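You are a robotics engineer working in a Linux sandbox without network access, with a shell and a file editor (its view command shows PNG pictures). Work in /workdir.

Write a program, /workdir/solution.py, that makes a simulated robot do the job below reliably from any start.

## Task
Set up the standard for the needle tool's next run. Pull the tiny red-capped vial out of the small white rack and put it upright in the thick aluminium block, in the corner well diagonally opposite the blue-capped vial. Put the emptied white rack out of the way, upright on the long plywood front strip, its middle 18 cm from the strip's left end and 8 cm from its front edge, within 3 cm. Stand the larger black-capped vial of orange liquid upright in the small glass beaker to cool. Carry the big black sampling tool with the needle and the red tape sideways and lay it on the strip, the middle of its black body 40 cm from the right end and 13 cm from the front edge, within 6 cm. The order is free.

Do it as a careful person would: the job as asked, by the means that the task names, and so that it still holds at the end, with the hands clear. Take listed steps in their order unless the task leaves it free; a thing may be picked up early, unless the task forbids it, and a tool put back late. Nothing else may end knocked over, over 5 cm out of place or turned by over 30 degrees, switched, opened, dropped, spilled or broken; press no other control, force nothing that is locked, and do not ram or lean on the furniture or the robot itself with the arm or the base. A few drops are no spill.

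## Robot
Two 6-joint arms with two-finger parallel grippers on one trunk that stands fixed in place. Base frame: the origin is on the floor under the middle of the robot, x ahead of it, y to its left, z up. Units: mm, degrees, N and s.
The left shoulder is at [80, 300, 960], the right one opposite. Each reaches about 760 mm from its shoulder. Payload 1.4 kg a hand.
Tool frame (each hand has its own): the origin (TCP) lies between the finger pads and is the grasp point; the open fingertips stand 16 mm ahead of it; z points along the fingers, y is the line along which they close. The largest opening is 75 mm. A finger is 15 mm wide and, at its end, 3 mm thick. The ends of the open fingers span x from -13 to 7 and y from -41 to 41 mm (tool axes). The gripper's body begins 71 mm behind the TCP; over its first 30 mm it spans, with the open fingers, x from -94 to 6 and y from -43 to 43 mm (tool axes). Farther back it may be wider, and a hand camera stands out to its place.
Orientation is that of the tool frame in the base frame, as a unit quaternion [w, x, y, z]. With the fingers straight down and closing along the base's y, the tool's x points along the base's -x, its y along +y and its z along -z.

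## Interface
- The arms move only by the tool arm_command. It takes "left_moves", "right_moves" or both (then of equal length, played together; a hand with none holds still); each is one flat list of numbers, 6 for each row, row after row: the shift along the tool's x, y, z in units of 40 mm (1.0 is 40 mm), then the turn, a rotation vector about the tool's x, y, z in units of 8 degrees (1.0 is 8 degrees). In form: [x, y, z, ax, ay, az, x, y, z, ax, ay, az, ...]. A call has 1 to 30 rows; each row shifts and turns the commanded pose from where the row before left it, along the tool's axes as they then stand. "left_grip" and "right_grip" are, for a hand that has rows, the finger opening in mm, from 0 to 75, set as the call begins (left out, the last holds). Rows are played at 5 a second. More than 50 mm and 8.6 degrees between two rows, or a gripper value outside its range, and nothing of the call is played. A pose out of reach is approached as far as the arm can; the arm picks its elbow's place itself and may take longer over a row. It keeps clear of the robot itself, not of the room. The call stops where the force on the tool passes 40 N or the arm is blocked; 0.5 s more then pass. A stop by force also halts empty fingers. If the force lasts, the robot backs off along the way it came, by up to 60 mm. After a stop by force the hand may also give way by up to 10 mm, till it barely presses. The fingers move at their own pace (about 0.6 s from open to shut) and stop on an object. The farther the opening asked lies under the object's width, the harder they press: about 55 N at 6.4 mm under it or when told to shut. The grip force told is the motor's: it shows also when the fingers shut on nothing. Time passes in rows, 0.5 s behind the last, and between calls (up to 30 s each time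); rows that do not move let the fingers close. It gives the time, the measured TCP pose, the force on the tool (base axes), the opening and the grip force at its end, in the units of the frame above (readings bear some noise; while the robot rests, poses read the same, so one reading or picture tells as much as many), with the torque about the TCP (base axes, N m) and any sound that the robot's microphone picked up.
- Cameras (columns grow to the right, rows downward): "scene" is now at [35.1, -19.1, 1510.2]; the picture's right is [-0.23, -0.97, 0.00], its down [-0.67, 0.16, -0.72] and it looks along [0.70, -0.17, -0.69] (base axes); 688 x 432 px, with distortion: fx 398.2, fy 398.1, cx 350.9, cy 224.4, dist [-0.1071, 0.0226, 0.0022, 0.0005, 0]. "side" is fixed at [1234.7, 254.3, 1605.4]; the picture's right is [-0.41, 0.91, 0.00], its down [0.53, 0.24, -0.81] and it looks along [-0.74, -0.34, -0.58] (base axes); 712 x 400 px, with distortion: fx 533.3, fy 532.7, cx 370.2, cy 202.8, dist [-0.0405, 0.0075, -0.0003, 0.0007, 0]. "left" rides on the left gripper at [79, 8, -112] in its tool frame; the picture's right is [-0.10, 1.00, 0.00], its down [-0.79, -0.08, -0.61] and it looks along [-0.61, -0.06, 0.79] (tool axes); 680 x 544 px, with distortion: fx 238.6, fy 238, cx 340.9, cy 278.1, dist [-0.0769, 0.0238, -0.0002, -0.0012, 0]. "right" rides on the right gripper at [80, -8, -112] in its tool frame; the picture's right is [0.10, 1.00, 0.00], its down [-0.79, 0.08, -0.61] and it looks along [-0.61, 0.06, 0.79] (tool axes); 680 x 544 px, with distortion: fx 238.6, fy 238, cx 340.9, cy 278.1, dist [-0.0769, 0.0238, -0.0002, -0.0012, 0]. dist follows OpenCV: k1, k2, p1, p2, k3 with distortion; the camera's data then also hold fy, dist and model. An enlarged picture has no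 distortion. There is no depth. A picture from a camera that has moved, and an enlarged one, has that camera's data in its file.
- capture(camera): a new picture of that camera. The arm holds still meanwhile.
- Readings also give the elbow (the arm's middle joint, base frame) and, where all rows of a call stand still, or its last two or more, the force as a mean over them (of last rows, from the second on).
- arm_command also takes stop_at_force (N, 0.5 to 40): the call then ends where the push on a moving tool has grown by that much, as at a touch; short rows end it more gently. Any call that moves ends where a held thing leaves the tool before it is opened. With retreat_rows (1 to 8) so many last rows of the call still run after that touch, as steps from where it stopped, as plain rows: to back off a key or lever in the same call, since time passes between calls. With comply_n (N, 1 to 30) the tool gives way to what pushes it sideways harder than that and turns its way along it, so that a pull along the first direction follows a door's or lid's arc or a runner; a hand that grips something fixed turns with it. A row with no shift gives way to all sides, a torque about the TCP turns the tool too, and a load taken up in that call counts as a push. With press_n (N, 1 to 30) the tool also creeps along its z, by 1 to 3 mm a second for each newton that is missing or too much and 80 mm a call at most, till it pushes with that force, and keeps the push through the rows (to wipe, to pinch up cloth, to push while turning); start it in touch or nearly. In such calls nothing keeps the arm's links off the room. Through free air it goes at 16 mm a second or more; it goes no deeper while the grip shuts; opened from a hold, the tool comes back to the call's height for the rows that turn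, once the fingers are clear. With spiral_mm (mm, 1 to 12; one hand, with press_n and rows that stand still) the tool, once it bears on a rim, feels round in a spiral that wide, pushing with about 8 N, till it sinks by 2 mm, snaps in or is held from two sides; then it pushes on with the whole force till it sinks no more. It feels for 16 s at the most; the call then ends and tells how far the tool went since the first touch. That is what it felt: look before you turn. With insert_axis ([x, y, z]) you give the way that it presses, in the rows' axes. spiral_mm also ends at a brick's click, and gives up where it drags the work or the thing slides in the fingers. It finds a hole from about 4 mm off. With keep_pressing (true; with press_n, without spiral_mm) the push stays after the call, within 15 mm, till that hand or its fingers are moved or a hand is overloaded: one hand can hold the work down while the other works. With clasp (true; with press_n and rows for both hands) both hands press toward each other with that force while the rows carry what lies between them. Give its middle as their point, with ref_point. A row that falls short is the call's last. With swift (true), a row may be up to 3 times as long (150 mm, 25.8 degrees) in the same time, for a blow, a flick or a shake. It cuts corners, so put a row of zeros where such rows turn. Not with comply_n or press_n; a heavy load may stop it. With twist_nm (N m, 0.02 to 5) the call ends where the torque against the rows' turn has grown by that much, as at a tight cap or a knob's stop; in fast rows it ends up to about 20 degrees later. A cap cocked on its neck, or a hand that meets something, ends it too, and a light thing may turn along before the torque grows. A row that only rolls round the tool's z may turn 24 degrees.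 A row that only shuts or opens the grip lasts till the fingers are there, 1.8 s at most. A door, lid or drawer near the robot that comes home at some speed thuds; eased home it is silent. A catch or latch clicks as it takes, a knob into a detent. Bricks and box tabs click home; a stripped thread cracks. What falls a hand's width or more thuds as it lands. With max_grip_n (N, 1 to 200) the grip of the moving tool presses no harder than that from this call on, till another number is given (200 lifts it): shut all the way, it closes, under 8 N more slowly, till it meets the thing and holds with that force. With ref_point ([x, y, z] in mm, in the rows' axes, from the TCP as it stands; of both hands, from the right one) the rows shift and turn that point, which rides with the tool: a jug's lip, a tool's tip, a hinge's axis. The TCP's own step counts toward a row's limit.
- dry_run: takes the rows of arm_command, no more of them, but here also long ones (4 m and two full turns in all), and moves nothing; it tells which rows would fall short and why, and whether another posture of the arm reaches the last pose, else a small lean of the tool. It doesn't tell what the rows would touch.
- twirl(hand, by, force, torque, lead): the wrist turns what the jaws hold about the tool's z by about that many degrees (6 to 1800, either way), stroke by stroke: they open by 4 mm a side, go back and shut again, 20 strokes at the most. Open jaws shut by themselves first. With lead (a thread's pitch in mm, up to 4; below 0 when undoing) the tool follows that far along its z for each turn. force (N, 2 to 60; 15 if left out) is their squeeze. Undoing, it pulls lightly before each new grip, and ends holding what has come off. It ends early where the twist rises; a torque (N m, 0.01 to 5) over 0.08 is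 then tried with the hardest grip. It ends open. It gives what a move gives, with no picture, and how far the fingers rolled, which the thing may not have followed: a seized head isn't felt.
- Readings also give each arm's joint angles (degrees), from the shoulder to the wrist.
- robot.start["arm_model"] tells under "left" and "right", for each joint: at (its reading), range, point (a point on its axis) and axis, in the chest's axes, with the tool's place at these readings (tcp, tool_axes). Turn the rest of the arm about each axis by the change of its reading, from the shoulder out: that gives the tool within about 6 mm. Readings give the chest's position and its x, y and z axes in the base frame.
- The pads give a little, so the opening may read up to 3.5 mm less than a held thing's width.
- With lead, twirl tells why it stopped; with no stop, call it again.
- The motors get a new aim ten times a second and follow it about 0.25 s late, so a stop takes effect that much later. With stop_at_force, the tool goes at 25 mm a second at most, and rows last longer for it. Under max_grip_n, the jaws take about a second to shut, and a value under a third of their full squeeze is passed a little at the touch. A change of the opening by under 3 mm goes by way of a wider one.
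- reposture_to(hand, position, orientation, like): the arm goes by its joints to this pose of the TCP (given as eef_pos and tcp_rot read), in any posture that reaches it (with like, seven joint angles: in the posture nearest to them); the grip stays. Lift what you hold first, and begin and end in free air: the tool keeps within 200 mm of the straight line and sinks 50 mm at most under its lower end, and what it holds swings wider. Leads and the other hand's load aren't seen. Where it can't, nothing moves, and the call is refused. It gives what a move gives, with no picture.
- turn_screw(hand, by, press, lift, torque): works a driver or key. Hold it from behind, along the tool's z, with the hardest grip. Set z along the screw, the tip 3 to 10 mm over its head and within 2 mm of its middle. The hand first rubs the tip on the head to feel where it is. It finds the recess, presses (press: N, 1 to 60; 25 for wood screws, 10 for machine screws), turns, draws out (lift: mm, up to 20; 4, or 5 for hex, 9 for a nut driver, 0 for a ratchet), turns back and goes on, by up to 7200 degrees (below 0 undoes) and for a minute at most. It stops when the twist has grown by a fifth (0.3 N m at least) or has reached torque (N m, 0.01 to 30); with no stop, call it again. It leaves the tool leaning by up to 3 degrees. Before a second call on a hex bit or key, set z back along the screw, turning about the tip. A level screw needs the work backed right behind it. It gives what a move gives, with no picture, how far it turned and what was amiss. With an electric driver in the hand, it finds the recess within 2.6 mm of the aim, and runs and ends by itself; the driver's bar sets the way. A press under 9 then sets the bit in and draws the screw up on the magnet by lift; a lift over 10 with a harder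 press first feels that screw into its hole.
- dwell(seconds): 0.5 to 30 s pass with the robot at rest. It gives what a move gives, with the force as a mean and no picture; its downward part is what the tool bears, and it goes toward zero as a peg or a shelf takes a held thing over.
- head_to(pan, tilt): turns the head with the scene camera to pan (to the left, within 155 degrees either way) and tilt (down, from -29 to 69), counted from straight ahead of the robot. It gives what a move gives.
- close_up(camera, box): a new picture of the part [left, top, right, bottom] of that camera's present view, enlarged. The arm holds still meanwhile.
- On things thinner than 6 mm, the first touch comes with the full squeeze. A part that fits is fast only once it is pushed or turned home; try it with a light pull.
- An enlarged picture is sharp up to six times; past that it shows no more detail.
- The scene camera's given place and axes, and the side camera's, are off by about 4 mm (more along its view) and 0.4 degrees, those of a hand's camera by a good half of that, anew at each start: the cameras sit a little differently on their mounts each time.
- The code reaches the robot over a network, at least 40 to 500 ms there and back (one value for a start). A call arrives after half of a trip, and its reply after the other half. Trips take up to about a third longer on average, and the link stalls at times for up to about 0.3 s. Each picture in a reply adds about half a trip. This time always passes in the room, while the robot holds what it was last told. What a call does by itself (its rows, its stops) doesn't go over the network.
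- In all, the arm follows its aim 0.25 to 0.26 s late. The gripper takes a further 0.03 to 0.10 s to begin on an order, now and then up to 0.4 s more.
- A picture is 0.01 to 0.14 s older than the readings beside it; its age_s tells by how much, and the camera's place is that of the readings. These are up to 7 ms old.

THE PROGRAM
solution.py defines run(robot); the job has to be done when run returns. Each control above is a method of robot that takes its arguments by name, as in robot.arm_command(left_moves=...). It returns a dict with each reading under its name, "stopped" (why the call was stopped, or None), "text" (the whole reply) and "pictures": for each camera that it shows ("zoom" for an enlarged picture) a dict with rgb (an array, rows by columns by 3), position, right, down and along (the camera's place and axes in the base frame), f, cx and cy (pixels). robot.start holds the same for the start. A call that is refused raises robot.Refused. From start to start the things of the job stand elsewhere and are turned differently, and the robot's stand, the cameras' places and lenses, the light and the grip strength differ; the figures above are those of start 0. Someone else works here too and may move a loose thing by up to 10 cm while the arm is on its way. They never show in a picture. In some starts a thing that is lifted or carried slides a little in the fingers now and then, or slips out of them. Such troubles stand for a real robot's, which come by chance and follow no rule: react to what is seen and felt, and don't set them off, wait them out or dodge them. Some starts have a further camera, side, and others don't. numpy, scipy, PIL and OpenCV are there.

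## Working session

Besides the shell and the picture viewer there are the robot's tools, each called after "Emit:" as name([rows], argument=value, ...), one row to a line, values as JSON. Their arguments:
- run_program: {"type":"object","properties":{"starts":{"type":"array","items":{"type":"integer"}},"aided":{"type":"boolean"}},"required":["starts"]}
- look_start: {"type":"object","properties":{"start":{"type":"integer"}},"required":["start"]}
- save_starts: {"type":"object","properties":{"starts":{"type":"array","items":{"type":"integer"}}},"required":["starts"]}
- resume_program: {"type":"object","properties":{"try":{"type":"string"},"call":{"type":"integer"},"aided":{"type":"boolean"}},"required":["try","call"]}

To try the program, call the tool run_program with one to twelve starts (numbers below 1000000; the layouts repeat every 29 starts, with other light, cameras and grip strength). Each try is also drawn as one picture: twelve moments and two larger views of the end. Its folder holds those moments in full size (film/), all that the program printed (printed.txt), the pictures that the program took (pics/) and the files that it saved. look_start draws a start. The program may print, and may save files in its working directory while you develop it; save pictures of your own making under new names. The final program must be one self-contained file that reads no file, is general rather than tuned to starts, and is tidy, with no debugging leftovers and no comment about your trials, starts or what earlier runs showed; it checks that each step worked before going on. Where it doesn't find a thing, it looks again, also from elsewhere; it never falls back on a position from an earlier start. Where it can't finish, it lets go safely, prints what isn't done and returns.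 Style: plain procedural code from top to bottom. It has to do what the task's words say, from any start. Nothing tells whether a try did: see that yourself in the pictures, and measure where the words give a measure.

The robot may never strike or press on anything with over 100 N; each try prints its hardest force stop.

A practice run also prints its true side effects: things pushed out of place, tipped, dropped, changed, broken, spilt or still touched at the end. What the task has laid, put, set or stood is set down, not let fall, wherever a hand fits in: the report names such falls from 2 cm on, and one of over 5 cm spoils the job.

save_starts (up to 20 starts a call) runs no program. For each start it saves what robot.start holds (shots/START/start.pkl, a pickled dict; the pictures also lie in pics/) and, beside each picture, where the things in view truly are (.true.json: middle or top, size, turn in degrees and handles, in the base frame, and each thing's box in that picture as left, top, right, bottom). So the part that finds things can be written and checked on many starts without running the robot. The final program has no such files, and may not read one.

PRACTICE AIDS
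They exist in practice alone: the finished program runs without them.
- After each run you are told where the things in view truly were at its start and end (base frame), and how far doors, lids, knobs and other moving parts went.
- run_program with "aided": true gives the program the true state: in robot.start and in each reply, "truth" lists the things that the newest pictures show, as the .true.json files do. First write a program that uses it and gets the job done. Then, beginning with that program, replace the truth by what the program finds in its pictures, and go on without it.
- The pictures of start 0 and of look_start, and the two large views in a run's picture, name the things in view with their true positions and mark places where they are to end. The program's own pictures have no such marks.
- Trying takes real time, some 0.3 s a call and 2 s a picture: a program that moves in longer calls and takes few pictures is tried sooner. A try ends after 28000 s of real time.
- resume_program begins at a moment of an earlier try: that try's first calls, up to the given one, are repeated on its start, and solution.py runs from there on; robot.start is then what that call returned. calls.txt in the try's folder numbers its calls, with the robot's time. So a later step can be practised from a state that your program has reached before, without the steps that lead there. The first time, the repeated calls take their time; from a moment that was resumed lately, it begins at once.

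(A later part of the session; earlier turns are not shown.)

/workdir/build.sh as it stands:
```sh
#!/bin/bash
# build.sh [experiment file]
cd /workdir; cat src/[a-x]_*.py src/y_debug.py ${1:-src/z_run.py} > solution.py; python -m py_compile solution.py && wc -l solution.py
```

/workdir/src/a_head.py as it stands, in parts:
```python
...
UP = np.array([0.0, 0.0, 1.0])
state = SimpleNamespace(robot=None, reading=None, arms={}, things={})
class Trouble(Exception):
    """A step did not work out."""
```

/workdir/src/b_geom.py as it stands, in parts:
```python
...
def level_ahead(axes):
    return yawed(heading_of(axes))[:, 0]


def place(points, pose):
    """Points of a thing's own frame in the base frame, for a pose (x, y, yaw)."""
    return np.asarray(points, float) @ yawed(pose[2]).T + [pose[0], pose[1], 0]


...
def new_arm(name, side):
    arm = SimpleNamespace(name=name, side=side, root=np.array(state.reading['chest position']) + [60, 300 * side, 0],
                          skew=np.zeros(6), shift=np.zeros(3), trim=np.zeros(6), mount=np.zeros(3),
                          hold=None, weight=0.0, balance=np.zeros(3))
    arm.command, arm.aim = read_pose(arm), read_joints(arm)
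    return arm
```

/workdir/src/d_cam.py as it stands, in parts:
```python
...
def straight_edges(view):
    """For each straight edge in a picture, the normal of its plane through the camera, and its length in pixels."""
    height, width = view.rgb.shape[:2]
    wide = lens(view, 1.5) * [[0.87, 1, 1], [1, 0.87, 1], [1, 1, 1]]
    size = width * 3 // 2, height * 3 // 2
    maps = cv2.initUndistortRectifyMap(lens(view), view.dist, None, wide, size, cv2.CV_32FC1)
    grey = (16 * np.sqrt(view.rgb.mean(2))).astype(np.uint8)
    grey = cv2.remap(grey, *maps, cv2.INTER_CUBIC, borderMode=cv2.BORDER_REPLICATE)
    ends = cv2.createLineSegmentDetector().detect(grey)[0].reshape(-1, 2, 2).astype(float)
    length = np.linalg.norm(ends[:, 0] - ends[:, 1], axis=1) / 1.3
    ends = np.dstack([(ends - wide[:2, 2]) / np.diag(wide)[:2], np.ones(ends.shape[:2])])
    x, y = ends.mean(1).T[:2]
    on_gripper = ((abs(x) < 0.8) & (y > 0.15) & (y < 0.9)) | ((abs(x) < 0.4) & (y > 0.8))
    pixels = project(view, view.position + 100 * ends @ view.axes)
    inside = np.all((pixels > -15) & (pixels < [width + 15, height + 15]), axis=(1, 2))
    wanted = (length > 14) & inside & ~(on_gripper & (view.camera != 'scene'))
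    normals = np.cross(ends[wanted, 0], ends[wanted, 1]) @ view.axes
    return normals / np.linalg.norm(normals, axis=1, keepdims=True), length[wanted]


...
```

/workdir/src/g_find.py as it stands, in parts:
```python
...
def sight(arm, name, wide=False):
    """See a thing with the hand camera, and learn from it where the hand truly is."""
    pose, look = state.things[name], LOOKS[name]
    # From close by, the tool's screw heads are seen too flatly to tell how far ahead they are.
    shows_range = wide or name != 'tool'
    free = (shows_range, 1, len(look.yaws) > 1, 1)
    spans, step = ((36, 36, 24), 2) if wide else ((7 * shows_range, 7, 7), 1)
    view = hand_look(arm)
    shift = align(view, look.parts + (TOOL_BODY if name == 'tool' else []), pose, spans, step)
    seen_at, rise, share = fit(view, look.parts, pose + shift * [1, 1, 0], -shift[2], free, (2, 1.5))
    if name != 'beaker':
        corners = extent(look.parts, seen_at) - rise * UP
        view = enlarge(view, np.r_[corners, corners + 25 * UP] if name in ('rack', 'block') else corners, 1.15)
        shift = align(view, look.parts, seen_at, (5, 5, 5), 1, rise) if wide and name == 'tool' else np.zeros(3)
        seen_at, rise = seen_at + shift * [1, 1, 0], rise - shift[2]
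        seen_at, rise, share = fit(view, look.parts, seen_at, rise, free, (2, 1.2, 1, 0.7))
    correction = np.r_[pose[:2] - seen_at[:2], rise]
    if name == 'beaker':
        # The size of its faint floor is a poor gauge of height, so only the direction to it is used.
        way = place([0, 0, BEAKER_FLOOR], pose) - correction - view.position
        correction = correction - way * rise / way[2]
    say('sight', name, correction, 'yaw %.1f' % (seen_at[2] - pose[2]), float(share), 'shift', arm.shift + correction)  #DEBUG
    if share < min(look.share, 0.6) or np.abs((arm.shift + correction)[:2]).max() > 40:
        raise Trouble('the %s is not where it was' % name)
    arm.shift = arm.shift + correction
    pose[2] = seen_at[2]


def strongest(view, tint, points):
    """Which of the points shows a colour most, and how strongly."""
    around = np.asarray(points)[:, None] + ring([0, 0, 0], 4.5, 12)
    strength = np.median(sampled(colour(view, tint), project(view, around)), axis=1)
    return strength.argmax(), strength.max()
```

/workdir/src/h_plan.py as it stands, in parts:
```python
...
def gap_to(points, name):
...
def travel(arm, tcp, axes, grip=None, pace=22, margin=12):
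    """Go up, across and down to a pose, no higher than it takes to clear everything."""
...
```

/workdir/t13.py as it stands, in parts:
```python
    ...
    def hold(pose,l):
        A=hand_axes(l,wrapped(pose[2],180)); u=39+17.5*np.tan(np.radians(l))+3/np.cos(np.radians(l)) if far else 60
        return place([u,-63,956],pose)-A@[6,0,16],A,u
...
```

```bash
cd /workdir; cat src/h_plan.py src/m_hold.py src/n_steps.py
```

```text
# ---------------------------------------------------------------- choosing how to hold the hand

# Outlines on the table as rounded boxes: middle (x, y), half sizes (x, y), rounding, and the top's height.
BULK = {
    'rack': [(0, 0, 49, 31, 0, RACK_TOP)],
    'block': [(0, 0, 43, 64, 0, BLOCK_TOP)],
    'orange vial': [(0, 0, 0, 0, 11, GLASS_TOP)],
    'beaker': [(0, 0, 0, 0, 33, GLASS_TOP + 7)],
    'tool': [(10, -34, 57, 122, 0, TOOL_TOP + 7), (0, 0, 43, 56, 0, TOOL_TOP + 35), (63, -63, 33, 13, 0, TOOL_TOP + 22),
             (-64, 20, 18, 45, 0, TOOL_TOP), (51, -205, 0, 50, 4, TABLE + 28)],
}


def hand_spheres(arm, width):
    """The parts of the hand that hang lowest, as spheres (x, y, z, radius) in tool axes."""
    fingers = [(x, side * (width / 2 + thick), z, 1) for side in (-1, 1)
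               for z, bulge, back in ((16, 3, -6), (0, 7, -22), (-20, 15, -42), (-40, 24, -56), (-60, 28, -56))
               for thick in (0, bulge) for x in (6, back)]
    body = [(x, y, z, 2) for x in (6, -45, -94) for y in (-43, 0, 43) for z in (-71, -101)]
    stalk = [(x, 8 * arm.side * x / 87, -126, 7) for x in (20, 40, 60)]
    return np.array(fingers + body + stalk + [(87, 8 * arm.side, -122, 18)], float)


def gap_to(points, name):
    local = (points - place([0, 0, 0], state.things[name])) @ yawed(state.things[name][2])
    gaps = []
    for x, y, half_x, half_y, rounding, top in BULK[name]:
        beside = np.linalg.norm(np.maximum(abs(local[:, :2] - [x, y]) - [half_x, half_y], 0), axis=1) - rounding
        above = local[:, 2] - top
        gaps.append(np.where((beside > 0) & (above > 0), np.hypot(beside, above), np.maximum(beside, above)))
    return np.min(gaps, 0)


def clearance(arm, tcp, axes, width, target):
    """How far the hand keeps from the strip and from all things; its fingers may come close to the target."""
    spheres = hand_spheres(arm, width)
    points, behind = tcp + spheres[:, :3] @ axes.T, spheres[:, 2] < -50
    gaps = [(np.maximum(points[:, 2] - TABLE, state.things['left end'][0] - points[:, 0]) - spheres[:, 3])[behind]]
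    for name in BULK:
        if name in state.things:
            gaps.append((gap_to(points, name) - spheres[:, 3])[behind | (name != target)])
    return np.concatenate(gaps).min()


def sight_line(arm, tcp, axes, point):
    """How far the hand camera's line of sight to a point passes from the beaker."""
    camera = tcp + axes @ [79, 8 * arm.side, -112]
    return gap_to(camera + np.linspace(0, 1, 20)[:, None] * (point - camera), 'beaker').min()


def bearing(arm, point):
    return np.degrees(np.arctan2(point[1] - arm.root[1], point[0] - arm.root[0]))


def best_heading(arm, point, target, headings, held_at, lean, width):
    """How well the hand can bring one of its points to a point in the room, and with which heading."""
    straight = bearing(arm, point)
    options = [(-np.inf, straight)]
    for heading in headings or straight + np.arange(-48, 49, 2):
        axes = hand_axes(lean, heading)
        tcp = point - axes @ held_at
        if reachable(arm, tcp, axes, MAX_STRETCH - 3) and reachable(arm, tcp + 30 * UP, axes):
            merit = min(clearance(arm, tcp, axes, width, target), 16) - 0.06 * abs(heading - straight)
            if target == 'block':
                merit += 0.4 * min(sight_line(arm, tcp + 20 * UP, axes, point - 11 * UP), 16)
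            options.append((merit, heading))
    return max(options)


def best_hold(arm, visits, held_at, width, leans):
    """The merit, lean and first heading of the hold that best suits all visits (point, target, headings or None)."""
    options = []
    for lean in leans:
        merits, headings = zip(*(best_heading(arm, *visit, held_at, lean, width) for visit in visits))
        options.append((min(merits) + 0.3 * sum(merits) - 0.1 * abs(lean - 45), lean, headings[0]))
    say('hold', np.array(max(options)))  #DEBUG
    return max(options)


def check_reach(merit):
    if not np.isfinite(merit):
        raise Trouble('it is out of reach')


def within_reach(arm, tcp, axes):
    """The same pose, with the fingers leaning forward as much more as the arm needs to get there."""
    for extra in range(25):
        leaned = turn(extra * np.cross(level_ahead(axes), UP)) @ axes
        if reachable(arm, tcp, leaned):
            return tcp, leaned
    raise Trouble('a pose is out of reach')


def free_way(arm, tcp, axes):
    """How far the hand and its load keep from all things."""
    gaps = [clearance(arm, tcp, axes, opening(arm), None)]
    if arm.hold and arm.hold.radius:
        load = tcp + arm.hold.body @ axes.T
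        gaps += [gap_to(load, name).min() - arm.hold.radius for name in BULK if name in state.things]
    return min(gaps)


def travel(arm, tcp, axes, grip=None, pace=22, margin=12):
    """Go up, across and down to a pose, no higher than it takes to clear everything."""
    start, start_axes = true_pose(arm)
    tcp, axes = within_reach(arm, tcp, axes)
    shares = np.linspace(0, 1, int(np.linalg.norm(tcp - start) / 15) + 3)
    for height in np.arange(min(start[2], tcp[2], TABLE + 249), TABLE + 250, 6):
        poses = [within_reach(arm, np.maximum(start + s * (tcp - start), [-np.inf, -np.inf, height]),
                              start_axes @ turn(s * turn_of(start_axes.T @ axes))) for s in shares]
        if min(free_way(arm, *pose) for pose in poses) > margin:
            break
    say('travel', tcp, 'height', float(height), level=2)  #DEBUG
    waypoints = [*line(arm, (start, start_axes), poses[0]), *(joints_for(arm, *pose) for pose in poses),
                 *line(arm, poses[-1], (tcp, axes))]
    run_through(arm, np.array(waypoints) + arm.trim, pace, grip, rest=3)


# ---------------------------------------------------------------- taking and setting down

FINGER_CORNER = np.array([6.0, 0, 16])


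def unfold(arm, point):
    if true_pose(arm)[0][2] > TABLE + 200:
        swing(arm, folded(bearing(arm, point)))


def calibrate(arm):
    """Learn how the hand camera sits on its mount, from the fingertips seen against bare plywood."""
    end = state.things[arm.name + ' end']
    for inward in (0, 60, -30, 120):
        tcp = np.array([end[0] - 20, end[1] - arm.side * (inward + (100 if arm.side > 0 else 200)), TABLE + 100])
        unfold(arm, tcp)
        travel(arm, tcp, hand_axes(12, 0 if arm.side > 0 else -15), grip=65)
        tcp, axes = true_pose(arm)
        parts = fingertips(opening(arm))
        view = enlarge(hand_view(arm, take(arm.name)), tcp + extent(parts, (0, 0, 0)) @ axes.T, 1.3)
        view.position, view.axes = (view.position - tcp) @ axes, view.axes @ axes
        shift = align(view, parts, np.zeros(3), (11, 11, 11), 0.8)
        pose, rise, share = fit(view, parts, shift * [1, 1, 0], -shift[2], (1, 1, 0, 1), (1.5, 1, 0.7, 0.5))
        say('mount', arm.name, np.array2string(np.r_[pose[:2], -rise], precision=2), float(share))  #DEBUG
        if share > 0.5:
            arm.mount = np.r_[pose[:2], -rise]
            return


def reach_for(arm, name, tcp, axes, width):
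    """Bring the open fingers just over a grasp pose, steering by the hand camera."""
    unfold(arm, tcp)
    travel(arm, tcp + 65 * UP - 30 * level_ahead(axes), axes, width)
    sight(arm, name, wide=True)
    go(arm, *within_reach(arm, tcp + 25 * UP, axes), 12, ROUGH)
    sight(arm, name)


def holds(arm):
    return arm.hold is not None and abs(opening(arm) - arm.hold.width) < 2.5


def check_grip(arm):
    if not holds(arm):
        raise Trouble('the fingers do not hold it')


def grasp(arm, width, force):
    arm.hold = SimpleNamespace(width=width, radius=0, origin=read_joints(arm), to_put_back=False)
    set_grip(arm, 0, max_grip_n=force)
    say('grasp', float(opening(arm)), float(state.reading[arm.name + '_grip_force']))  #DEBUG
    check_grip(arm)


def lift(arm, point, body, radius, height):
    """Note where a point of the held thing and the spheres of its body lie in the hand, and raise it."""
    tcp, axes = true_pose(arm)
    hold = arm.hold
    hold.at, hold.axes, hold.to_put_back = (point - tcp) @ axes * [1, 0, 1], axes, True
    hold.body, hold.radius = (np.array(body) - tcp) @ axes, radius
    say('held_at', (point - tcp) @ axes)  #DEBUG
    move(arm, *within_reach(arm, tcp + height * UP, axes), 5)
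    check_grip(arm)


def bring_over(arm, name, spot, rise, back):
    """Carry a vial over a spot of a thing and sight the thing, finding it anew if need be. Gives the hand's axes."""
    hold = arm.hold
    for attempt in range(3):
        if attempt:
            aside = place([-20, -100, TABLE + 140], state.things['left end'])
            travel(arm, aside, yawed(-heading_of(hold.axes)) @ hold.axes, pace=15)
            find_small(name)
        point = place(spot, state.things[name])
        merit, heading = best_heading(arm, point, name, None, hold.at, lean_of(hold.axes), hold.width + 18)
        check_reach(merit)
        axes = yawed(heading - heading_of(hold.axes)) @ hold.axes
        travel(arm, point - axes @ hold.at + rise * UP - back * level_ahead(axes), axes, pace=15)
        check_grip(arm)
        try:
            sight(arm, name, wide=True)
            return axes
        except Trouble as trouble:
            print('Looking again: %s.' % trouble)
    raise Trouble('the %s is not to be seen from the hand' % name)


def touch_down(arm, tcp, axes):
    """Lower the load until a light press moves it no further. Gives how far above the given pose it stands."""
    for deeper in (3, 8, 13, 18):
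        move(arm, tcp - deeper * UP, axes, 3)
        bear(arm, -0.5)
        height = true_pose(arm)[0][2]
        bear(arm, -1.2)
        say('down', deeper, float(height - tcp[2]), true_pose(arm)[0] - tcp)  #DEBUG
        if height - true_pose(arm)[0][2] < 1.5:
            return true_pose(arm)[0][2] - tcp[2]
        bear(arm, 0)
    raise Trouble('the load finds nothing to stand on')


def lay_down(arm):
    """Hand the load's weight over to the strip, and press it flat if it has tipped in the fingers."""
    for weight in (0, -2, -4, -6):
        bear(arm, weight)
        say('lowered', weight, true_pose(arm)[0] - true_pose(arm, arm.hold.origin)[0], err(arm), float(opening(arm)))  #DEBUG
        if true_pose(arm)[0][2] < true_pose(arm, arm.hold.origin)[0][2] + 4:
            break
    bear(arm, 0)


def release(arm, width):
    """Stop pressing and open the fingers."""
    play(arm, np.linspace(arm.aim, read_joints(arm) + arm.trim, 4)[1:], weights=np.linspace(arm.weight, 0, 4)[1:])
    set_grip(arm, width, max_grip_n=200)
    arm.hold, arm.balance = None, np.zeros(3)


def back_off(arm):
    tcp, axes = true_pose(arm)
    if tcp[2] < TABLE + 130:
        move(arm, *within_reach(arm, tcp + 45 * UP - 14 * level_ahead(axes), axes), 8)


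def withdraw(arm):
    """Set down whatever the hand still holds, a light thing where it came from, and take the arm out of the way."""
    if holds(arm) and arm.hold.to_put_back:
        arm.hold.to_put_back = False
        tcp, axes = true_pose(arm, arm.hold.origin)
        travel(arm, tcp + 20 * UP, axes, pace=12, margin=3)
        settle(arm, *within_reach(arm, tcp + 20 * UP, axes), FAIR)
        touch_down(arm, tcp, axes)
    elif holds(arm):
        lay_down(arm)
    if arm.hold:
        release(arm, min(max(opening(arm), arm.hold.width) + 12, 75))
    back_off(arm)
    park(arm)


# ---------------------------------------------------------------- the orange vial

def cool_orange_vial(arm):
    held_at, cap_in_beaker = np.array([1.0, 0, 8]), np.array([0, 0, GLASS_TOP - 1.5])
    cap = place([0, 0, GLASS_TOP - 5.5], state.things['orange vial'])
    visits = [(cap, 'orange vial', None), (place(cap_in_beaker, state.things['beaker']), 'beaker', None)]
    merit, lean, heading = best_hold(arm, visits, held_at, 40, range(34, 60, 3))
    check_reach(merit)
    axes = hand_axes(lean, heading)
    reach_for(arm, 'orange vial', cap - axes @ held_at, axes, 44)
    go(arm, cap - axes @ held_at, axes, 6, FINE)
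    grasp(arm, 20.3, 30)
    del state.things['orange vial']
    lift(arm, cap, [cap - 57 * UP, cap - 30 * UP], 11, 20)
    DBG.tag = 'beaker'; fault('beaker')  #DEBUG
    axes = bring_over(arm, 'beaker', cap_in_beaker, 85, 45)
    tcp = place(cap_in_beaker, state.things['beaker']) - axes @ arm.hold.at - 3 * level_ahead(axes)
    tell('orange vial'); fault('orange back')  #DEBUG
    go(arm, *within_reach(arm, tcp + 85 * UP, axes), 12, ROUGH)
    go(arm, tcp + 8 * UP, axes, 8, FAIR)
    if touch_down(arm, tcp, axes) > 20:
        raise Trouble('the vial does not go into the beaker')
    snap(arm, 'odown'); tell('orange vial'); tell('beaker')  #DEBUG
    release(arm, 31)


def orange_vial_in_beaker():
    view = find_small('block', 'rack', 'orange vial')
    beaker = find_in(view, 'beaker', *strip_ranges())
    if beaker is not None:
        state.things['beaker'] = beaker
    elif distance(state.things['orange vial'], state.things['beaker']) > 30:
        find_small('beaker')
    return distance(state.things['orange vial'], state.things['beaker']) < 30


# ---------------------------------------------------------------- the red vial

CORNER_WELLS = grid((-27, 27), (-45, 45), WELL_FLOOR + SMALL_VIAL)
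# Offsets (ahead along the arm, aside) at which to feel for a hole.
# The soft arm slips ahead as it presses, so they start short.
FEELERS = np.array([(0, 0), (0, 2), (0, -2), (-3, 0), (3, 0), (-3, 2), (-3, -2), (3, 2), (3, -2), (0, 4), (0, -4),
                    (-6, 0), (6, 0), (-6, 2), (-6, -2), (-3, 4), (-3, -4)]) - [1.8, 0]


def target_well(view):
    """The top of a cap in the corner well diagonally opposite the blue cap, in the block's frame."""
    index, strength = strongest(view, 'blue', place(CORNER_WELLS, state.things['block']))
    say('blue', index, float(strength))  #DEBUG
    if strength < 0.4:
        raise Trouble('the blue-capped vial is not to be seen')
    return CORNER_WELLS[index] * [-1, -1, 1]


def red_hole():
    """The top of the red cap, in the rack's frame."""
    caps = RACK_HOLES + (RED_TOP - RACK_TOP) * UP
    index, strength = strongest(inspect('rack'), 'red', place(caps, state.things['rack']))
    say('red', index, float(strength))  #DEBUG
    if strength < 0.4:
        raise Trouble('the red-capped vial is not in the rack')
    return caps[index]


def insert(arm, name, spot, depth):
    """Stand the small vial in a hole. Where it lands on the rim, lift it and try a little ahead or aside."""
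    axes = bring_over(arm, name, spot, depth + 29, 0)
    go(arm, place(spot, state.things[name]) - axes @ arm.hold.at + (depth + 8) * UP, axes, 6, FAIR)
    sight(arm, name)
    for ahead, aside in FEELERS:
        tcp = place(spot, state.things[name]) - axes @ arm.hold.at + yawed(arm.aim[0]) @ [ahead, aside, 0]
        go(arm, tcp + (depth + 6) * UP, axes, 4, EXACT)
        snap(arm, 'rover'); tell('red'); say('over', true_pose(arm)[0] - tcp); fault('red back')  #DEBUG
        move(arm, tcp + (depth - 12) * UP, axes, 2.5)
        say('enter', ahead, aside, true_pose(arm)[0] - tcp)  #DEBUG
        check_grip(arm)
        if true_pose(arm)[0][2] < tcp[2] + depth - 4 and touch_down(arm, tcp, axes) < depth / 2:
            snap(arm, 'rdown'); tell('red')  #DEBUG
            release(arm, 24)
            return
        bear(arm, 0)
    raise Trouble('the vial does not go into the %s' % name)


def move_red_vial(arm):
    held_at = np.array([1.5, 0, 9])
    well, hole = target_well(inspect('block')) - 3 * UP, red_hole() - 3 * UP
    cap = place(hole, state.things['rack'])
    visits = [(cap, 'rack', None), (place(well, state.things['block']), 'block', None)]
    merit, lean, heading = best_hold(arm, visits, held_at, 30, range(40, 68, 2))
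    check_reach(merit)
    axes = hand_axes(lean, heading)
    DBG.tag = 'rack'  #DEBUG
    reach_for(arm, 'rack', cap - axes @ held_at, axes, 30)
    cap = place(hole, state.things['rack'])
    go(arm, cap - axes @ held_at, axes, 6, FINE)
    grasp(arm, 11.7, 30)
    lift(arm, cap, [cap - 26 * UP], 6, 32)
    DBG.tag = 'block'; fault('block')  #DEBUG
    try:
        insert(arm, 'block', well, BLOCK_TOP - WELL_FLOOR)
    except Trouble:
        if holds(arm):
            insert(arm, 'rack', hole, RACK_TOP - RED_TOP + SMALL_VIAL)
        raise


def red_vial_in_block():
    find_small('block', 'rack')
    view = inspect('block')
    _, strength = strongest(view, 'red', [place(target_well(view), state.things['block'])])
    say('red in well', float(strength))  #DEBUG
    return strength > 0.4


# ---------------------------------------------------------------- the rack

def rack_goal():
    return np.r_[state.things['left end'][:2] + [80, -180], 0]


def clear_rack_away(arm):
    pose, goal = state.things['rack'], rack_goal()
    options = []
    for along in (-20, 0, -35, 20):
        spot = (along, 0, TABLE + 5)
        visits = [(place(spot, pose), 'rack', [pose[2]]), (place(spot, goal), 'rack', [0])]
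        merit, lean, _ = best_hold(arm, visits, FINGER_CORNER, 75, range(30, 62, 2))
        options.append((merit - 0.1 * abs(along + 20), lean, spot))
    merit, lean, spot = max(options)
    check_reach(merit)
    axes = hand_axes(lean, pose[2])
    DBG.tag = 'rack2'  #DEBUG
    reach_for(arm, 'rack', place(spot, pose) - axes @ FINGER_CORNER, axes, 75)
    axes = hand_axes(lean, pose[2])
    go(arm, place(spot, pose) - axes @ FINGER_CORNER, axes, 6, FAIR)
    grasp(arm, 61.5, 30)
    del state.things['rack']
    lift(arm, place(spot, pose), place(grid((-41, 0, 41), (-23, 23), TABLE + 8), pose), 8, 18)
    axes = yawed(-pose[2]) @ arm.hold.axes
    tcp = place(spot, goal) - axes @ arm.hold.at
    travel(arm, tcp + 18 * UP, axes, pace=15, margin=5)
    check_grip(arm)
    snap(arm, 'kheld'); tell('rack'); fault('rack back')  #DEBUG
    go(arm, tcp + 10 * UP, axes, 6, ROUGH)
    touch_down(arm, tcp, axes)
    release(arm, 75)


def rack_out_of_the_way():
    find_small('rack')
    return distance(state.things['rack'], rack_goal()) < 18
```

```bash
cd /workdir; cat src/o_tool.py src/y_debug.py src/z_run.py; cat t39.py
```

```text
# ---------------------------------------------------------------- the sampling tool

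TOOL_WEIGHT = 10.0
TOOL_BALANCE = np.array([12, -30, TABLE + 28])


def tab_points_away(pose):
    return abs(wrapped(pose[2])) < 90


def tool_goal():
    """The tool's pose where it is to lie, square to the strip."""
    yaw = 0 if tab_points_away(state.things['tool']) else 180
    return np.r_[state.things['right end'][:2] + [130, 400] - place(TOOL_MIDDLE, (0, 0, yaw))[:2], yaw]


def tab_hold(pose, lean):
    """The hand's pose on the tool's mounting tab. Where that points away, the fingers must clear the vials' cradle."""
    axes, slant = hand_axes(lean, wrapped(pose[2], 180)), np.radians(lean)
    along = 39 + 17.5 * np.tan(slant) + 3 / np.cos(slant) if tab_points_away(pose) else 54
    return place([along, -63, TOOL_TOP + 9], pose) - axes @ FINGER_CORNER, axes


def tab_lean(arm, *poses):
    """The best lean at which the hand reaches the tab in all these poses of the tool, or None."""
    for lean in range(45, 61) if tab_points_away(poses[0]) else range(60, 24, -1):
        if all(reachable(arm, tcp + 10 * UP, axes) for tcp, axes in (tab_hold(pose, lean) for pose in poses)):
            return lean
    return None


def wall_hold(pose):
    """The hand's pose on the near corner of the cradle's end wall."""
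    axes = hand_axes(50, pose[2])
    return place([-40, -52.5, TOOL_TOP + 27], pose) - 16 * axes[:, 2], axes


def draw_tool_nearer(arm):
    """Slide the tool toward the shoulder until its tab is well within reach."""
    pose = state.things['tool']
    way = np.r_[arm.root[:2] - pose[:2], 0] / distance(arm.root, pose)
    length = next((length for length in range(10, 160, 5) if tab_lean(arm, pose + length * way)), 150) + 15
    tcp, axes = wall_hold(pose)
    travel(arm, tcp + 25 * UP - 15 * level_ahead(axes), axes, grip=22)
    sight(arm, 'tool')
    tcp, axes = wall_hold(pose)
    go(arm, tcp - 8 * axes[:, 2], axes, 6, FINE)
    move(arm, tcp + 1.5 * axes[:, 2], axes, 3)
    say('wall', length, (true_pose(arm)[0] - tcp) @ axes)  #DEBUG
    grasp(arm, 5.5, 200)
    tcp = true_pose(arm)[0]
    go(arm, tcp + length * way, axes, 5, (4, 4, 8), tries=2)
    pose[:2] += (true_pose(arm)[0] - tcp)[:2]
    say('drawn', true_pose(arm)[0] - tcp, float(opening(arm)))  #DEBUG
    release(arm, 22)
    back_off(arm)


def look_at_tool(arm):
    pose = state.things['tool']
    axes = hand_axes(45, wrapped(pose[2], 180))
    tcp = place([0, -63, TOOL_TOP + 100], pose) - (30 if tab_points_away(pose) else 80) * level_ahead(axes)
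    unfold(arm, tcp)
    travel(arm, tcp, axes, grip=45)
    sight(arm, 'tool', wide=True)


def heave(arm, pose, goal):
    """Take up the tool's weight, carry it slowly to its goal and lower it."""
    tcp, axes = true_pose(arm)
    arm.balance = (place(TOOL_BALANCE, pose) - tcp) @ axes
    turned = yawed(goal[2] - pose[2])
    end, end_axes = place((tcp - place([0, 0, 0], pose)) @ yawed(pose[2]), goal), turned @ axes
    rise = 48 * UP - 22 * level_ahead(axes) if tab_points_away(pose) else 54 * UP
    across = line(arm, (tcp + rise, axes), (end + turned @ rise, end_axes))
    path = [*(joints_for(arm, tcp + share * rise, axes) for share in (0, 0, 0, 0, 0.1, 0.3, 0.6, 1)),
            *np.array(across)[np.linspace(0, len(across) - 1, min(len(across), 16)).astype(int)],
            *(joints_for(arm, end + share * turned @ rise, end_axes) for share in (0.7, 0.4, 0.2, 0.1, 0, 0))]
    shares = np.r_[0.15, 0.3, 0.45, 0.6, 0.8, 0.95, np.ones(len(path) - 10), 0.9, 0.8, 0.6, 0.4]
    if 'mid' in FAULTS: FAULTS.remove('mid'); play(arm, np.array(path)[:-9] + arm.trim, weights=TOOL_WEIGHT * shares, stop_at_force=40); side('mid', tcp, 250); tell('tool'); path, shares = path[-9:], shares[-9:]  #DEBUG
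    play(arm, np.array(path) + arm.trim, weights=TOOL_WEIGHT * shares, stop_at_force=40)
    say('carried', true_pose(arm)[0] - end, err(arm), float(opening(arm)))  #DEBUG
    check_grip(arm)


def carry_tool(arm):
    pose, spare = state.things['tool'], np.array([5, 0, 0])
    look_at_tool(arm)
    for _ in range(2):
        if not tab_lean(arm, pose + spare):
            draw_tool_nearer(arm)
            look_at_tool(arm)
    goal = tool_goal()
    goal[0] -= next((less for less in range(0, 35, 5) if tab_lean(arm, pose + spare, goal + spare - [less, 0, 0])), 0)
    lean = tab_lean(arm, pose + spare, goal + spare)
    if not lean:
        raise Trouble('it is out of reach')
    tcp, axes = tab_hold(pose, lean)
    go(arm, *within_reach(arm, tcp + 45 * UP - 20 * level_ahead(axes), axes), 12, ROUGH)
    sight(arm, 'tool')
    tcp, axes = tab_hold(pose, lean)
    go(arm, tcp + 15 * UP, axes, 8, ROUGH)
    go(arm, tcp, axes, 5, FAIR)
    say('tab', lean, true_pose(arm)[0] - tcp)  #DEBUG
    grasp(arm, 25.7, 200)
    heave(arm, pose, goal)
    lay_down(arm)
    release(arm, 45)


def tool_laid_aside():
    find_tool()
    return distance(place(TOOL_MIDDLE, state.things['tool']), place(TOOL_MIDDLE, tool_goal())) < 42

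import pickle
np.set_printoptions(precision=1, suppress=True, linewidth=200)
DBG = SimpleNamespace(n=0, tag='survey', truth={}, options={})
def say(*a, level=1):
    s = ' '.join('%.2f' % x if isinstance(x, float) else str(x) for x in a)
    open('log.txt', 'a').write('%.0f %s\n' % (state.reading['clock'], s))
    if level == 0: print(s)
def log(kind, name, cmd, meas, r):
    seen(r)
    open('moves.txt', 'a').write('%.1f %s off %s q %s tcp %s op %.1f %.0f F %s %s\n' % (r['clock'], name[0], np.array2string(cmd - meas, precision=2), np.array2string(meas, precision=2), r[name + '_eef_pos'], r[name + '_opening'], r[name + '_grip_force'], r[name + '_wrist_force'], (r['stopped'] or '')[:60] + str(r.get('sound') or '')))
def truth(name=None):
    for t in (state.robot.start.get('truth') or []) if not DBG.truth else []: DBG.truth[t['name']] = t
    return DBG.truth if name is None else DBG.truth.get(name)
def seen(r):
    truth()
    for t in r.get('truth') or []:
        o = DBG.truth.get(t['name'])
        if o and t['name'] in TN.values() and 'centre' in t and np.linalg.norm(np.subtract(t['centre'], o['centre'])) > (0.5 if 'beaker' in t['name'] else 6):
            say('MOVED', t['name'], o['centre'], '->', t['centre'], t.get('yaw'), t.get('tilt'))
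        DBG.truth[t['name']] = t
    return r
def keep(view):
    d = dict(vars(view)); d['rgb'] = cv2.imencode('.png', view.rgb[:, :, ::-1])[1]; d['truth'] = dict(truth()); d['clock'] = state.reading['clock']
    d['arms'] = {k: dict(vars(a), pose=true_pose(a), opening=opening(a)) for k, a in state.arms.items()}; d['things'] = dict(state.things)
    pickle.dump(d, open('v%03d_%s_%s.pkl' % (DBG.n, DBG.tag, getattr(view, 'camera', 'scene') + ('' if view.dist.any() else 'Z')), 'wb')); say('view', DBG.n, DBG.tag, level=2); DBG.n += 1
    return view
def start(robot):
    state.robot, state.reading = robot, robot.start
    state.arms = {'left': new_arm('left', 1), 'right': new_arm('right', -1)}
    return state.arms['left'], state.arms['right']
TN = {'rack': 'white vial rack', 'block': 'front right well of the vial block', 'orange vial': 'reaction vial', 'beaker': 'small beaker', 'tool': 'needle sampling tool', 'tool body': 'needle sampling tool', 'left end': 'plywood front strip', 'right end': 'plywood front strip', 'red': 'red-capped standard vial'}
def true_xy(n):
    t = truth(TN[n])
    if not t: return np.full(2, np.nan)
    c = np.array(t.get('centre') or t['top'], float)[:2]
    if n.startswith('tool'): return place([10.2, 56.6, 0], [c[0], c[1], t['yaw']])[:2]
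    return c + {'block': [27, 45], 'left end': [-131, 635], 'right end': [-131, -645]}.get(n, [0, 0])
def tell(n):
    t = truth(TN[n]); say('TRUTH', n, t and {k: t[k] for k in t if k in ('centre', 'top', 'yaw', 'tilt')})
def snap(arm, tag, pts=None):
    old = DBG.tag; DBG.tag = tag
    v = keep(hand_view(arm, take(arm.name)))
    if pts is not None: enlarge(v, pts, 1.0)
    DBG.tag = old
def side(tag, c, r):
    if 'side' not in state.robot.start['pictures']: take('scene'); return
    v = as_view(state.robot.start['pictures']['side']); px = project(v, c); w = r * 533 / np.linalg.norm(c - v.position)
    w = max(w, 60); p = seen(state.robot.close_up(camera='side', box=[int(px[0] - w), int(px[1] - w * .56), int(px[0] + w), int(px[1] + w * .56)]))['pictures']['zoom']
    v = as_view(p); v.camera = 'sidescene'; old = DBG.tag; DBG.tag = tag; keep(v); DBG.tag = old
def fingershot(arm, tag):
    p = state.robot.close_up(camera=arm.name, box=[256, 208, 426, 344])['pictures']['zoom']
    v = as_view(p); t, A = read_pose(arm); v.position = (v.position - t) @ A; v.axes = v.axes @ A; v.w = opening(arm); v.camera = arm.name
    old = DBG.tag; DBG.tag = tag; keep(v); DBG.tag = old
def err(arm):
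    (p, a), (q, b) = arm.command, read_pose(arm); return '%.0fmm %.1fdeg' % (np.linalg.norm(p - q), np.linalg.norm(turn_of(a @ b.T)))
FAULTS = []; ONLY = slice(0, 4)
def fault(n):
    if n not in FAULTS: return
    FAULTS.remove(n); say('FAULT', n)
    if n in ('beaker', 'block'): state.things[n] = state.things[n] + [-30, 75, 0]
    else: raise Trouble('made-up fault')


# ---------------------------------------------------------------- the whole job

def get_ready(arms):
    for arm in arms:
        park(arm)
    find_strip()
    find_small('block', 'rack', 'beaker', 'orange vial')
    find_tool()
    DBG.tag = 'mount'  #DEBUG
    for arm in arms:
        calibrate(arm)
        park(arm)


def see_to(task, arm, step, is_done, tries=5):
    """Try a step until the head camera shows it done. Tells whether it is."""
    for attempt in range(tries + 1):
        try:
            withdraw(arm)
            DBG.tag = 'check'  #DEBUG
            if is_done():
                return True
            if attempt < tries:
                DBG.tag = step.__name__[:4]  #DEBUG
                step(arm)
        except (Trouble, state.robot.Refused) as trouble:
            print('Trouble with %s: %s.' % (task, trouble))
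            say('TROUBLE', trouble)  #DEBUG
    return False


def run(robot):
    state.robot, state.reading, state.things = robot, robot.start, {}
    left, right = new_arm('left', 1), new_arm('right', -1)
    state.arms = {'left': left, 'right': right}
    try:
        get_ready((left, right))
    except (Trouble, robot.Refused) as trouble:
        print('Nothing is done: %s.' % trouble)
        return
    jobs = [('standing the orange vial in the beaker', left, cool_orange_vial, orange_vial_in_beaker),
            ('moving the red-capped vial to the block', left, move_red_vial, red_vial_in_block),
            ('putting the emptied rack away', left, clear_rack_away, rack_out_of_the_way),
            ('laying the sampling tool aside', right, carry_tool, tool_laid_aside)]
    jobs = jobs[ONLY]  #DEBUG
    failed = {}
    # The second pass makes sure that everything still holds at the end.
    for task, arm, step, is_done in 2 * jobs:
        rack_is_full = step is clear_rack_away and move_red_vial in failed
        if step not in failed and (rack_is_full or not see_to(task, arm, step, is_done)):
            failed[step] = task
    print('Not done: %s.' % '; '.join(failed.values()) if failed else 'All is done.')
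exec(open('off.py').read())
from multiprocessing import Pool
import re
src=open('src/d_cam.py').read()
fn=src[src.index('def straight_edges'):src.index('def room_turn')]
fn=fn.replace("    normals = np.cross(ends[wanted, 0]","""    if MARGIN is not None and 'tool' in state.things:
        ways = ends.mean(1) @ view.axes
        ways /= np.linalg.norm(ways, axis=1, keepdims=True)
        wanted &= np.min([gap_to(view.position + far * ways, 'tool') for far in range(60, 600, 20)], 0) > MARGIN
    DBG.n = wanted.sum()
    normals = np.cross(ends[wanted, 0]""")
exec(fn)
def job(f):
    global MARGIN
    v=lv(f); state.things=v.things
    n=int(f.split('/v')[-1][:3]); z=glob.glob(f.split('/v')[0]+'/v%03d_*rightZ.pkl'%(n+1))
    if not z: return
    z=lv(z[0]); pose=v.things['tool']; look=LOOKS['tool']
    out=[]
    for MARGIN in (None,0,12):
        e=turn_of(room_turn(v,9)); out.append('%s %3d'%(e,DBG.n))
    ty=v.truth.get('needle sampling tool',{}).get('yaw',np.nan)
    return '%-18s h %4.0f yaw %6.1f true %4.0f  '%(short(v)[:16],v.position[2],pose[2],ty)+' | '.join(s.ljust(22) for s in out)
if __name__=='__main__':
    fs=[f for d in sorted(glob.glob('runs/0[23][0-9]_start*')) if d>'runs/026' and not d.startswith('runs/028') for f in sorted(glob.glob(d+'/v*_carr_right.pkl'))]
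    with Pool(2) as P:
        for r in P.map(job,fs):
            if r: print(r)
```

```bash
cd /workdir; python - <<'EOF'
import re
def sub(f,a,b):
    s=open(f).read(); assert s.count(a)==1,(f,a,s.count(a)); open(f,'w').write(s.replace(a,b))
sub('src/d_cam.py',"    normals = np.cross(ends[wanted, 0], ends[wanted, 1]) @ view.axes\n",
"""    if 'tool' in state.things:
        # The tool may lie askew, so its long edges say nothing about the room.
        ways = ends.mean(1) @ view.axes
        ways /= np.linalg.norm(ways, axis=1, keepdims=True)
        wanted &= np.min([gap_to(view.position + far * ways, 'tool') for far in range(60, 600, 20)], 0) > 12
    normals = np.cross(ends[wanted, 0], ends[wanted, 1]) @ view.axes
""")
sub('src/d_cam.py',"on_gripper & (view.camera != 'scene'))","on_gripper)")
sub('src/d_cam.py',"& ~(on_gripper)","& ~on_gripper")
sub('src/b_geom.py',"hold=None, weight=0.0, balance=np.zeros(3))","hold=None, weight=0.0, balance=np.zeros(3), misses=0)")
sub('src/g_find.py',"""        raise Trouble('the %s is not where it was' % name)
    arm.shift = arm.shift + correction
""","""        arm.misses += 1
        raise Trouble('the %s is not where it was' % name)
    arm.shift, arm.misses = arm.shift + correction, 0
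""")
sub('src/g_find.py',"def strongest(view","""def elsewhere(arm):
    \"\"\"An offset for the hand's next look, so that after a miss it looks from another place.\"\"\"
    return np.array([(0, 0, 0), (-10, 15, 8), (-10, -15, 8), (5, 0, 20), (-20, 0, 0)][arm.misses % 5])


def strongest(view""")
sub('src/m_hold.py',"travel(arm, tcp + 65 * UP - 30 * level_ahead(axes), axes, width)","travel(arm, tcp + 65 * UP - 30 * level_ahead(axes) + elsewhere(arm), axes, width)")
sub('src/m_hold.py',"travel(arm, point - axes @ hold.at + rise * UP - back * level_ahead(axes), axes, pace=15)","travel(arm, point - axes @ hold.at + rise * UP - back * level_ahead(axes) + elsewhere(arm), axes, pace=15)")
sub('src/o_tool.py',"    travel(arm, tcp, axes, grip=45)\n","    travel(arm, tcp + elsewhere(arm), axes, grip=45)\n")
EOF
grep -n "straight_edges\|room_turn\|\.correction" src/*.py; ./build.sh
```

```text
src/d_cam.py:38:def straight_edges(view):
src/d_cam.py:63:def room_turn(view, span):
src/d_cam.py:65:    normals, length = straight_edges(view)
src/d_cam.py:112:    error = turn_of(room_turn(hand_view(arm, picture), 3 if arm.skew.any() else 9))
src/d_cam.py:129:    view.camera, view.correction = 'scene', np.eye(3)
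1435 solution.py
```

```bash
cd /workdir; sed -i "s/    view.camera, view.correction = 'scene', np.eye(3)/    view.camera = 'scene'/" src/d_cam.py; grep -n "correction" src/y_debug.py src/d_cam.py; ./build.sh; cat lg.sh t35.py endv.py
```

```text
src/d_cam.py:97:    correction = axes @ read_axes.T
src/d_cam.py:98:    view.position = tcp + correction @ (view.position - read_tcp) - axes @ arm.mount
src/d_cam.py:99:    view.axes = view.axes @ correction.T
1435 solution.py
#!/bin/bash
# lg.sh run from to
awk -v a=$2 -v b=$3 '$1>=a && $1<=b' runs/$1/log.txt | grep -v -E " view | look | travel ${4:+|$4}" | sed "s/'//g; s/\.0,/,/g; s/\.0\]/]/g" | cut -c1-${W:-150}
exec(open('off.py').read())
import re
for d in sorted(glob.glob('runs/0[23][0-9]_start*')):
    if not os.path.exists(d+'/log.txt'): continue
    vs=sorted(glob.glob(d+'/v*_rover_left.pkl'))
    if not vs: continue
    L=open(d+'/log.txt').read()
    ent=re.findall(r'enter (\S+) (\S+) \[(.*?)\]',L)
    v=lv(vs[0]); a=SimpleNamespace(**v.arms['left']); tcp,axes=a.pose
    j,s=inverse(a,tcp-a.shift,axes)
    try:
        e=(tc(v,'red-capped standard vial')-tc(v,'front right well of the vial block'))@yawed(j[0])
    except Exception: e=np.zeros(3)
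    ov=re.findall(r'over \[(.*?)\]',L)
    sl=(np.array(ent[0][2].split(),float)-np.array(ov[0].split(),float))@yawed(j[0]) if ent else 0
    print(d[5:].replace('start','s').ljust(9),'tries',len(ent),'stretch %.0f lean %.0f head-swing %4.0f'%(s,lean_of(axes),heading_of(axes)-j[0]),'err(swing)',e,'slide',sl,ent[-1][:2] if len(ent)>1 else '')
exec(open('off.py').read())
import json
ims=[];nm=[]
for d in sorted(glob.glob('runs/%s_start*'%sys.argv[1])):
    fs=sorted(glob.glob(d+'/pics/*zoom*.png'))
    f=fs[-2]
    ims.append(cv2.imread(f)[:,:,::-1]); nm.append(d.split('start')[1])
mont(ims,4,s=0.45,names=nm)
```

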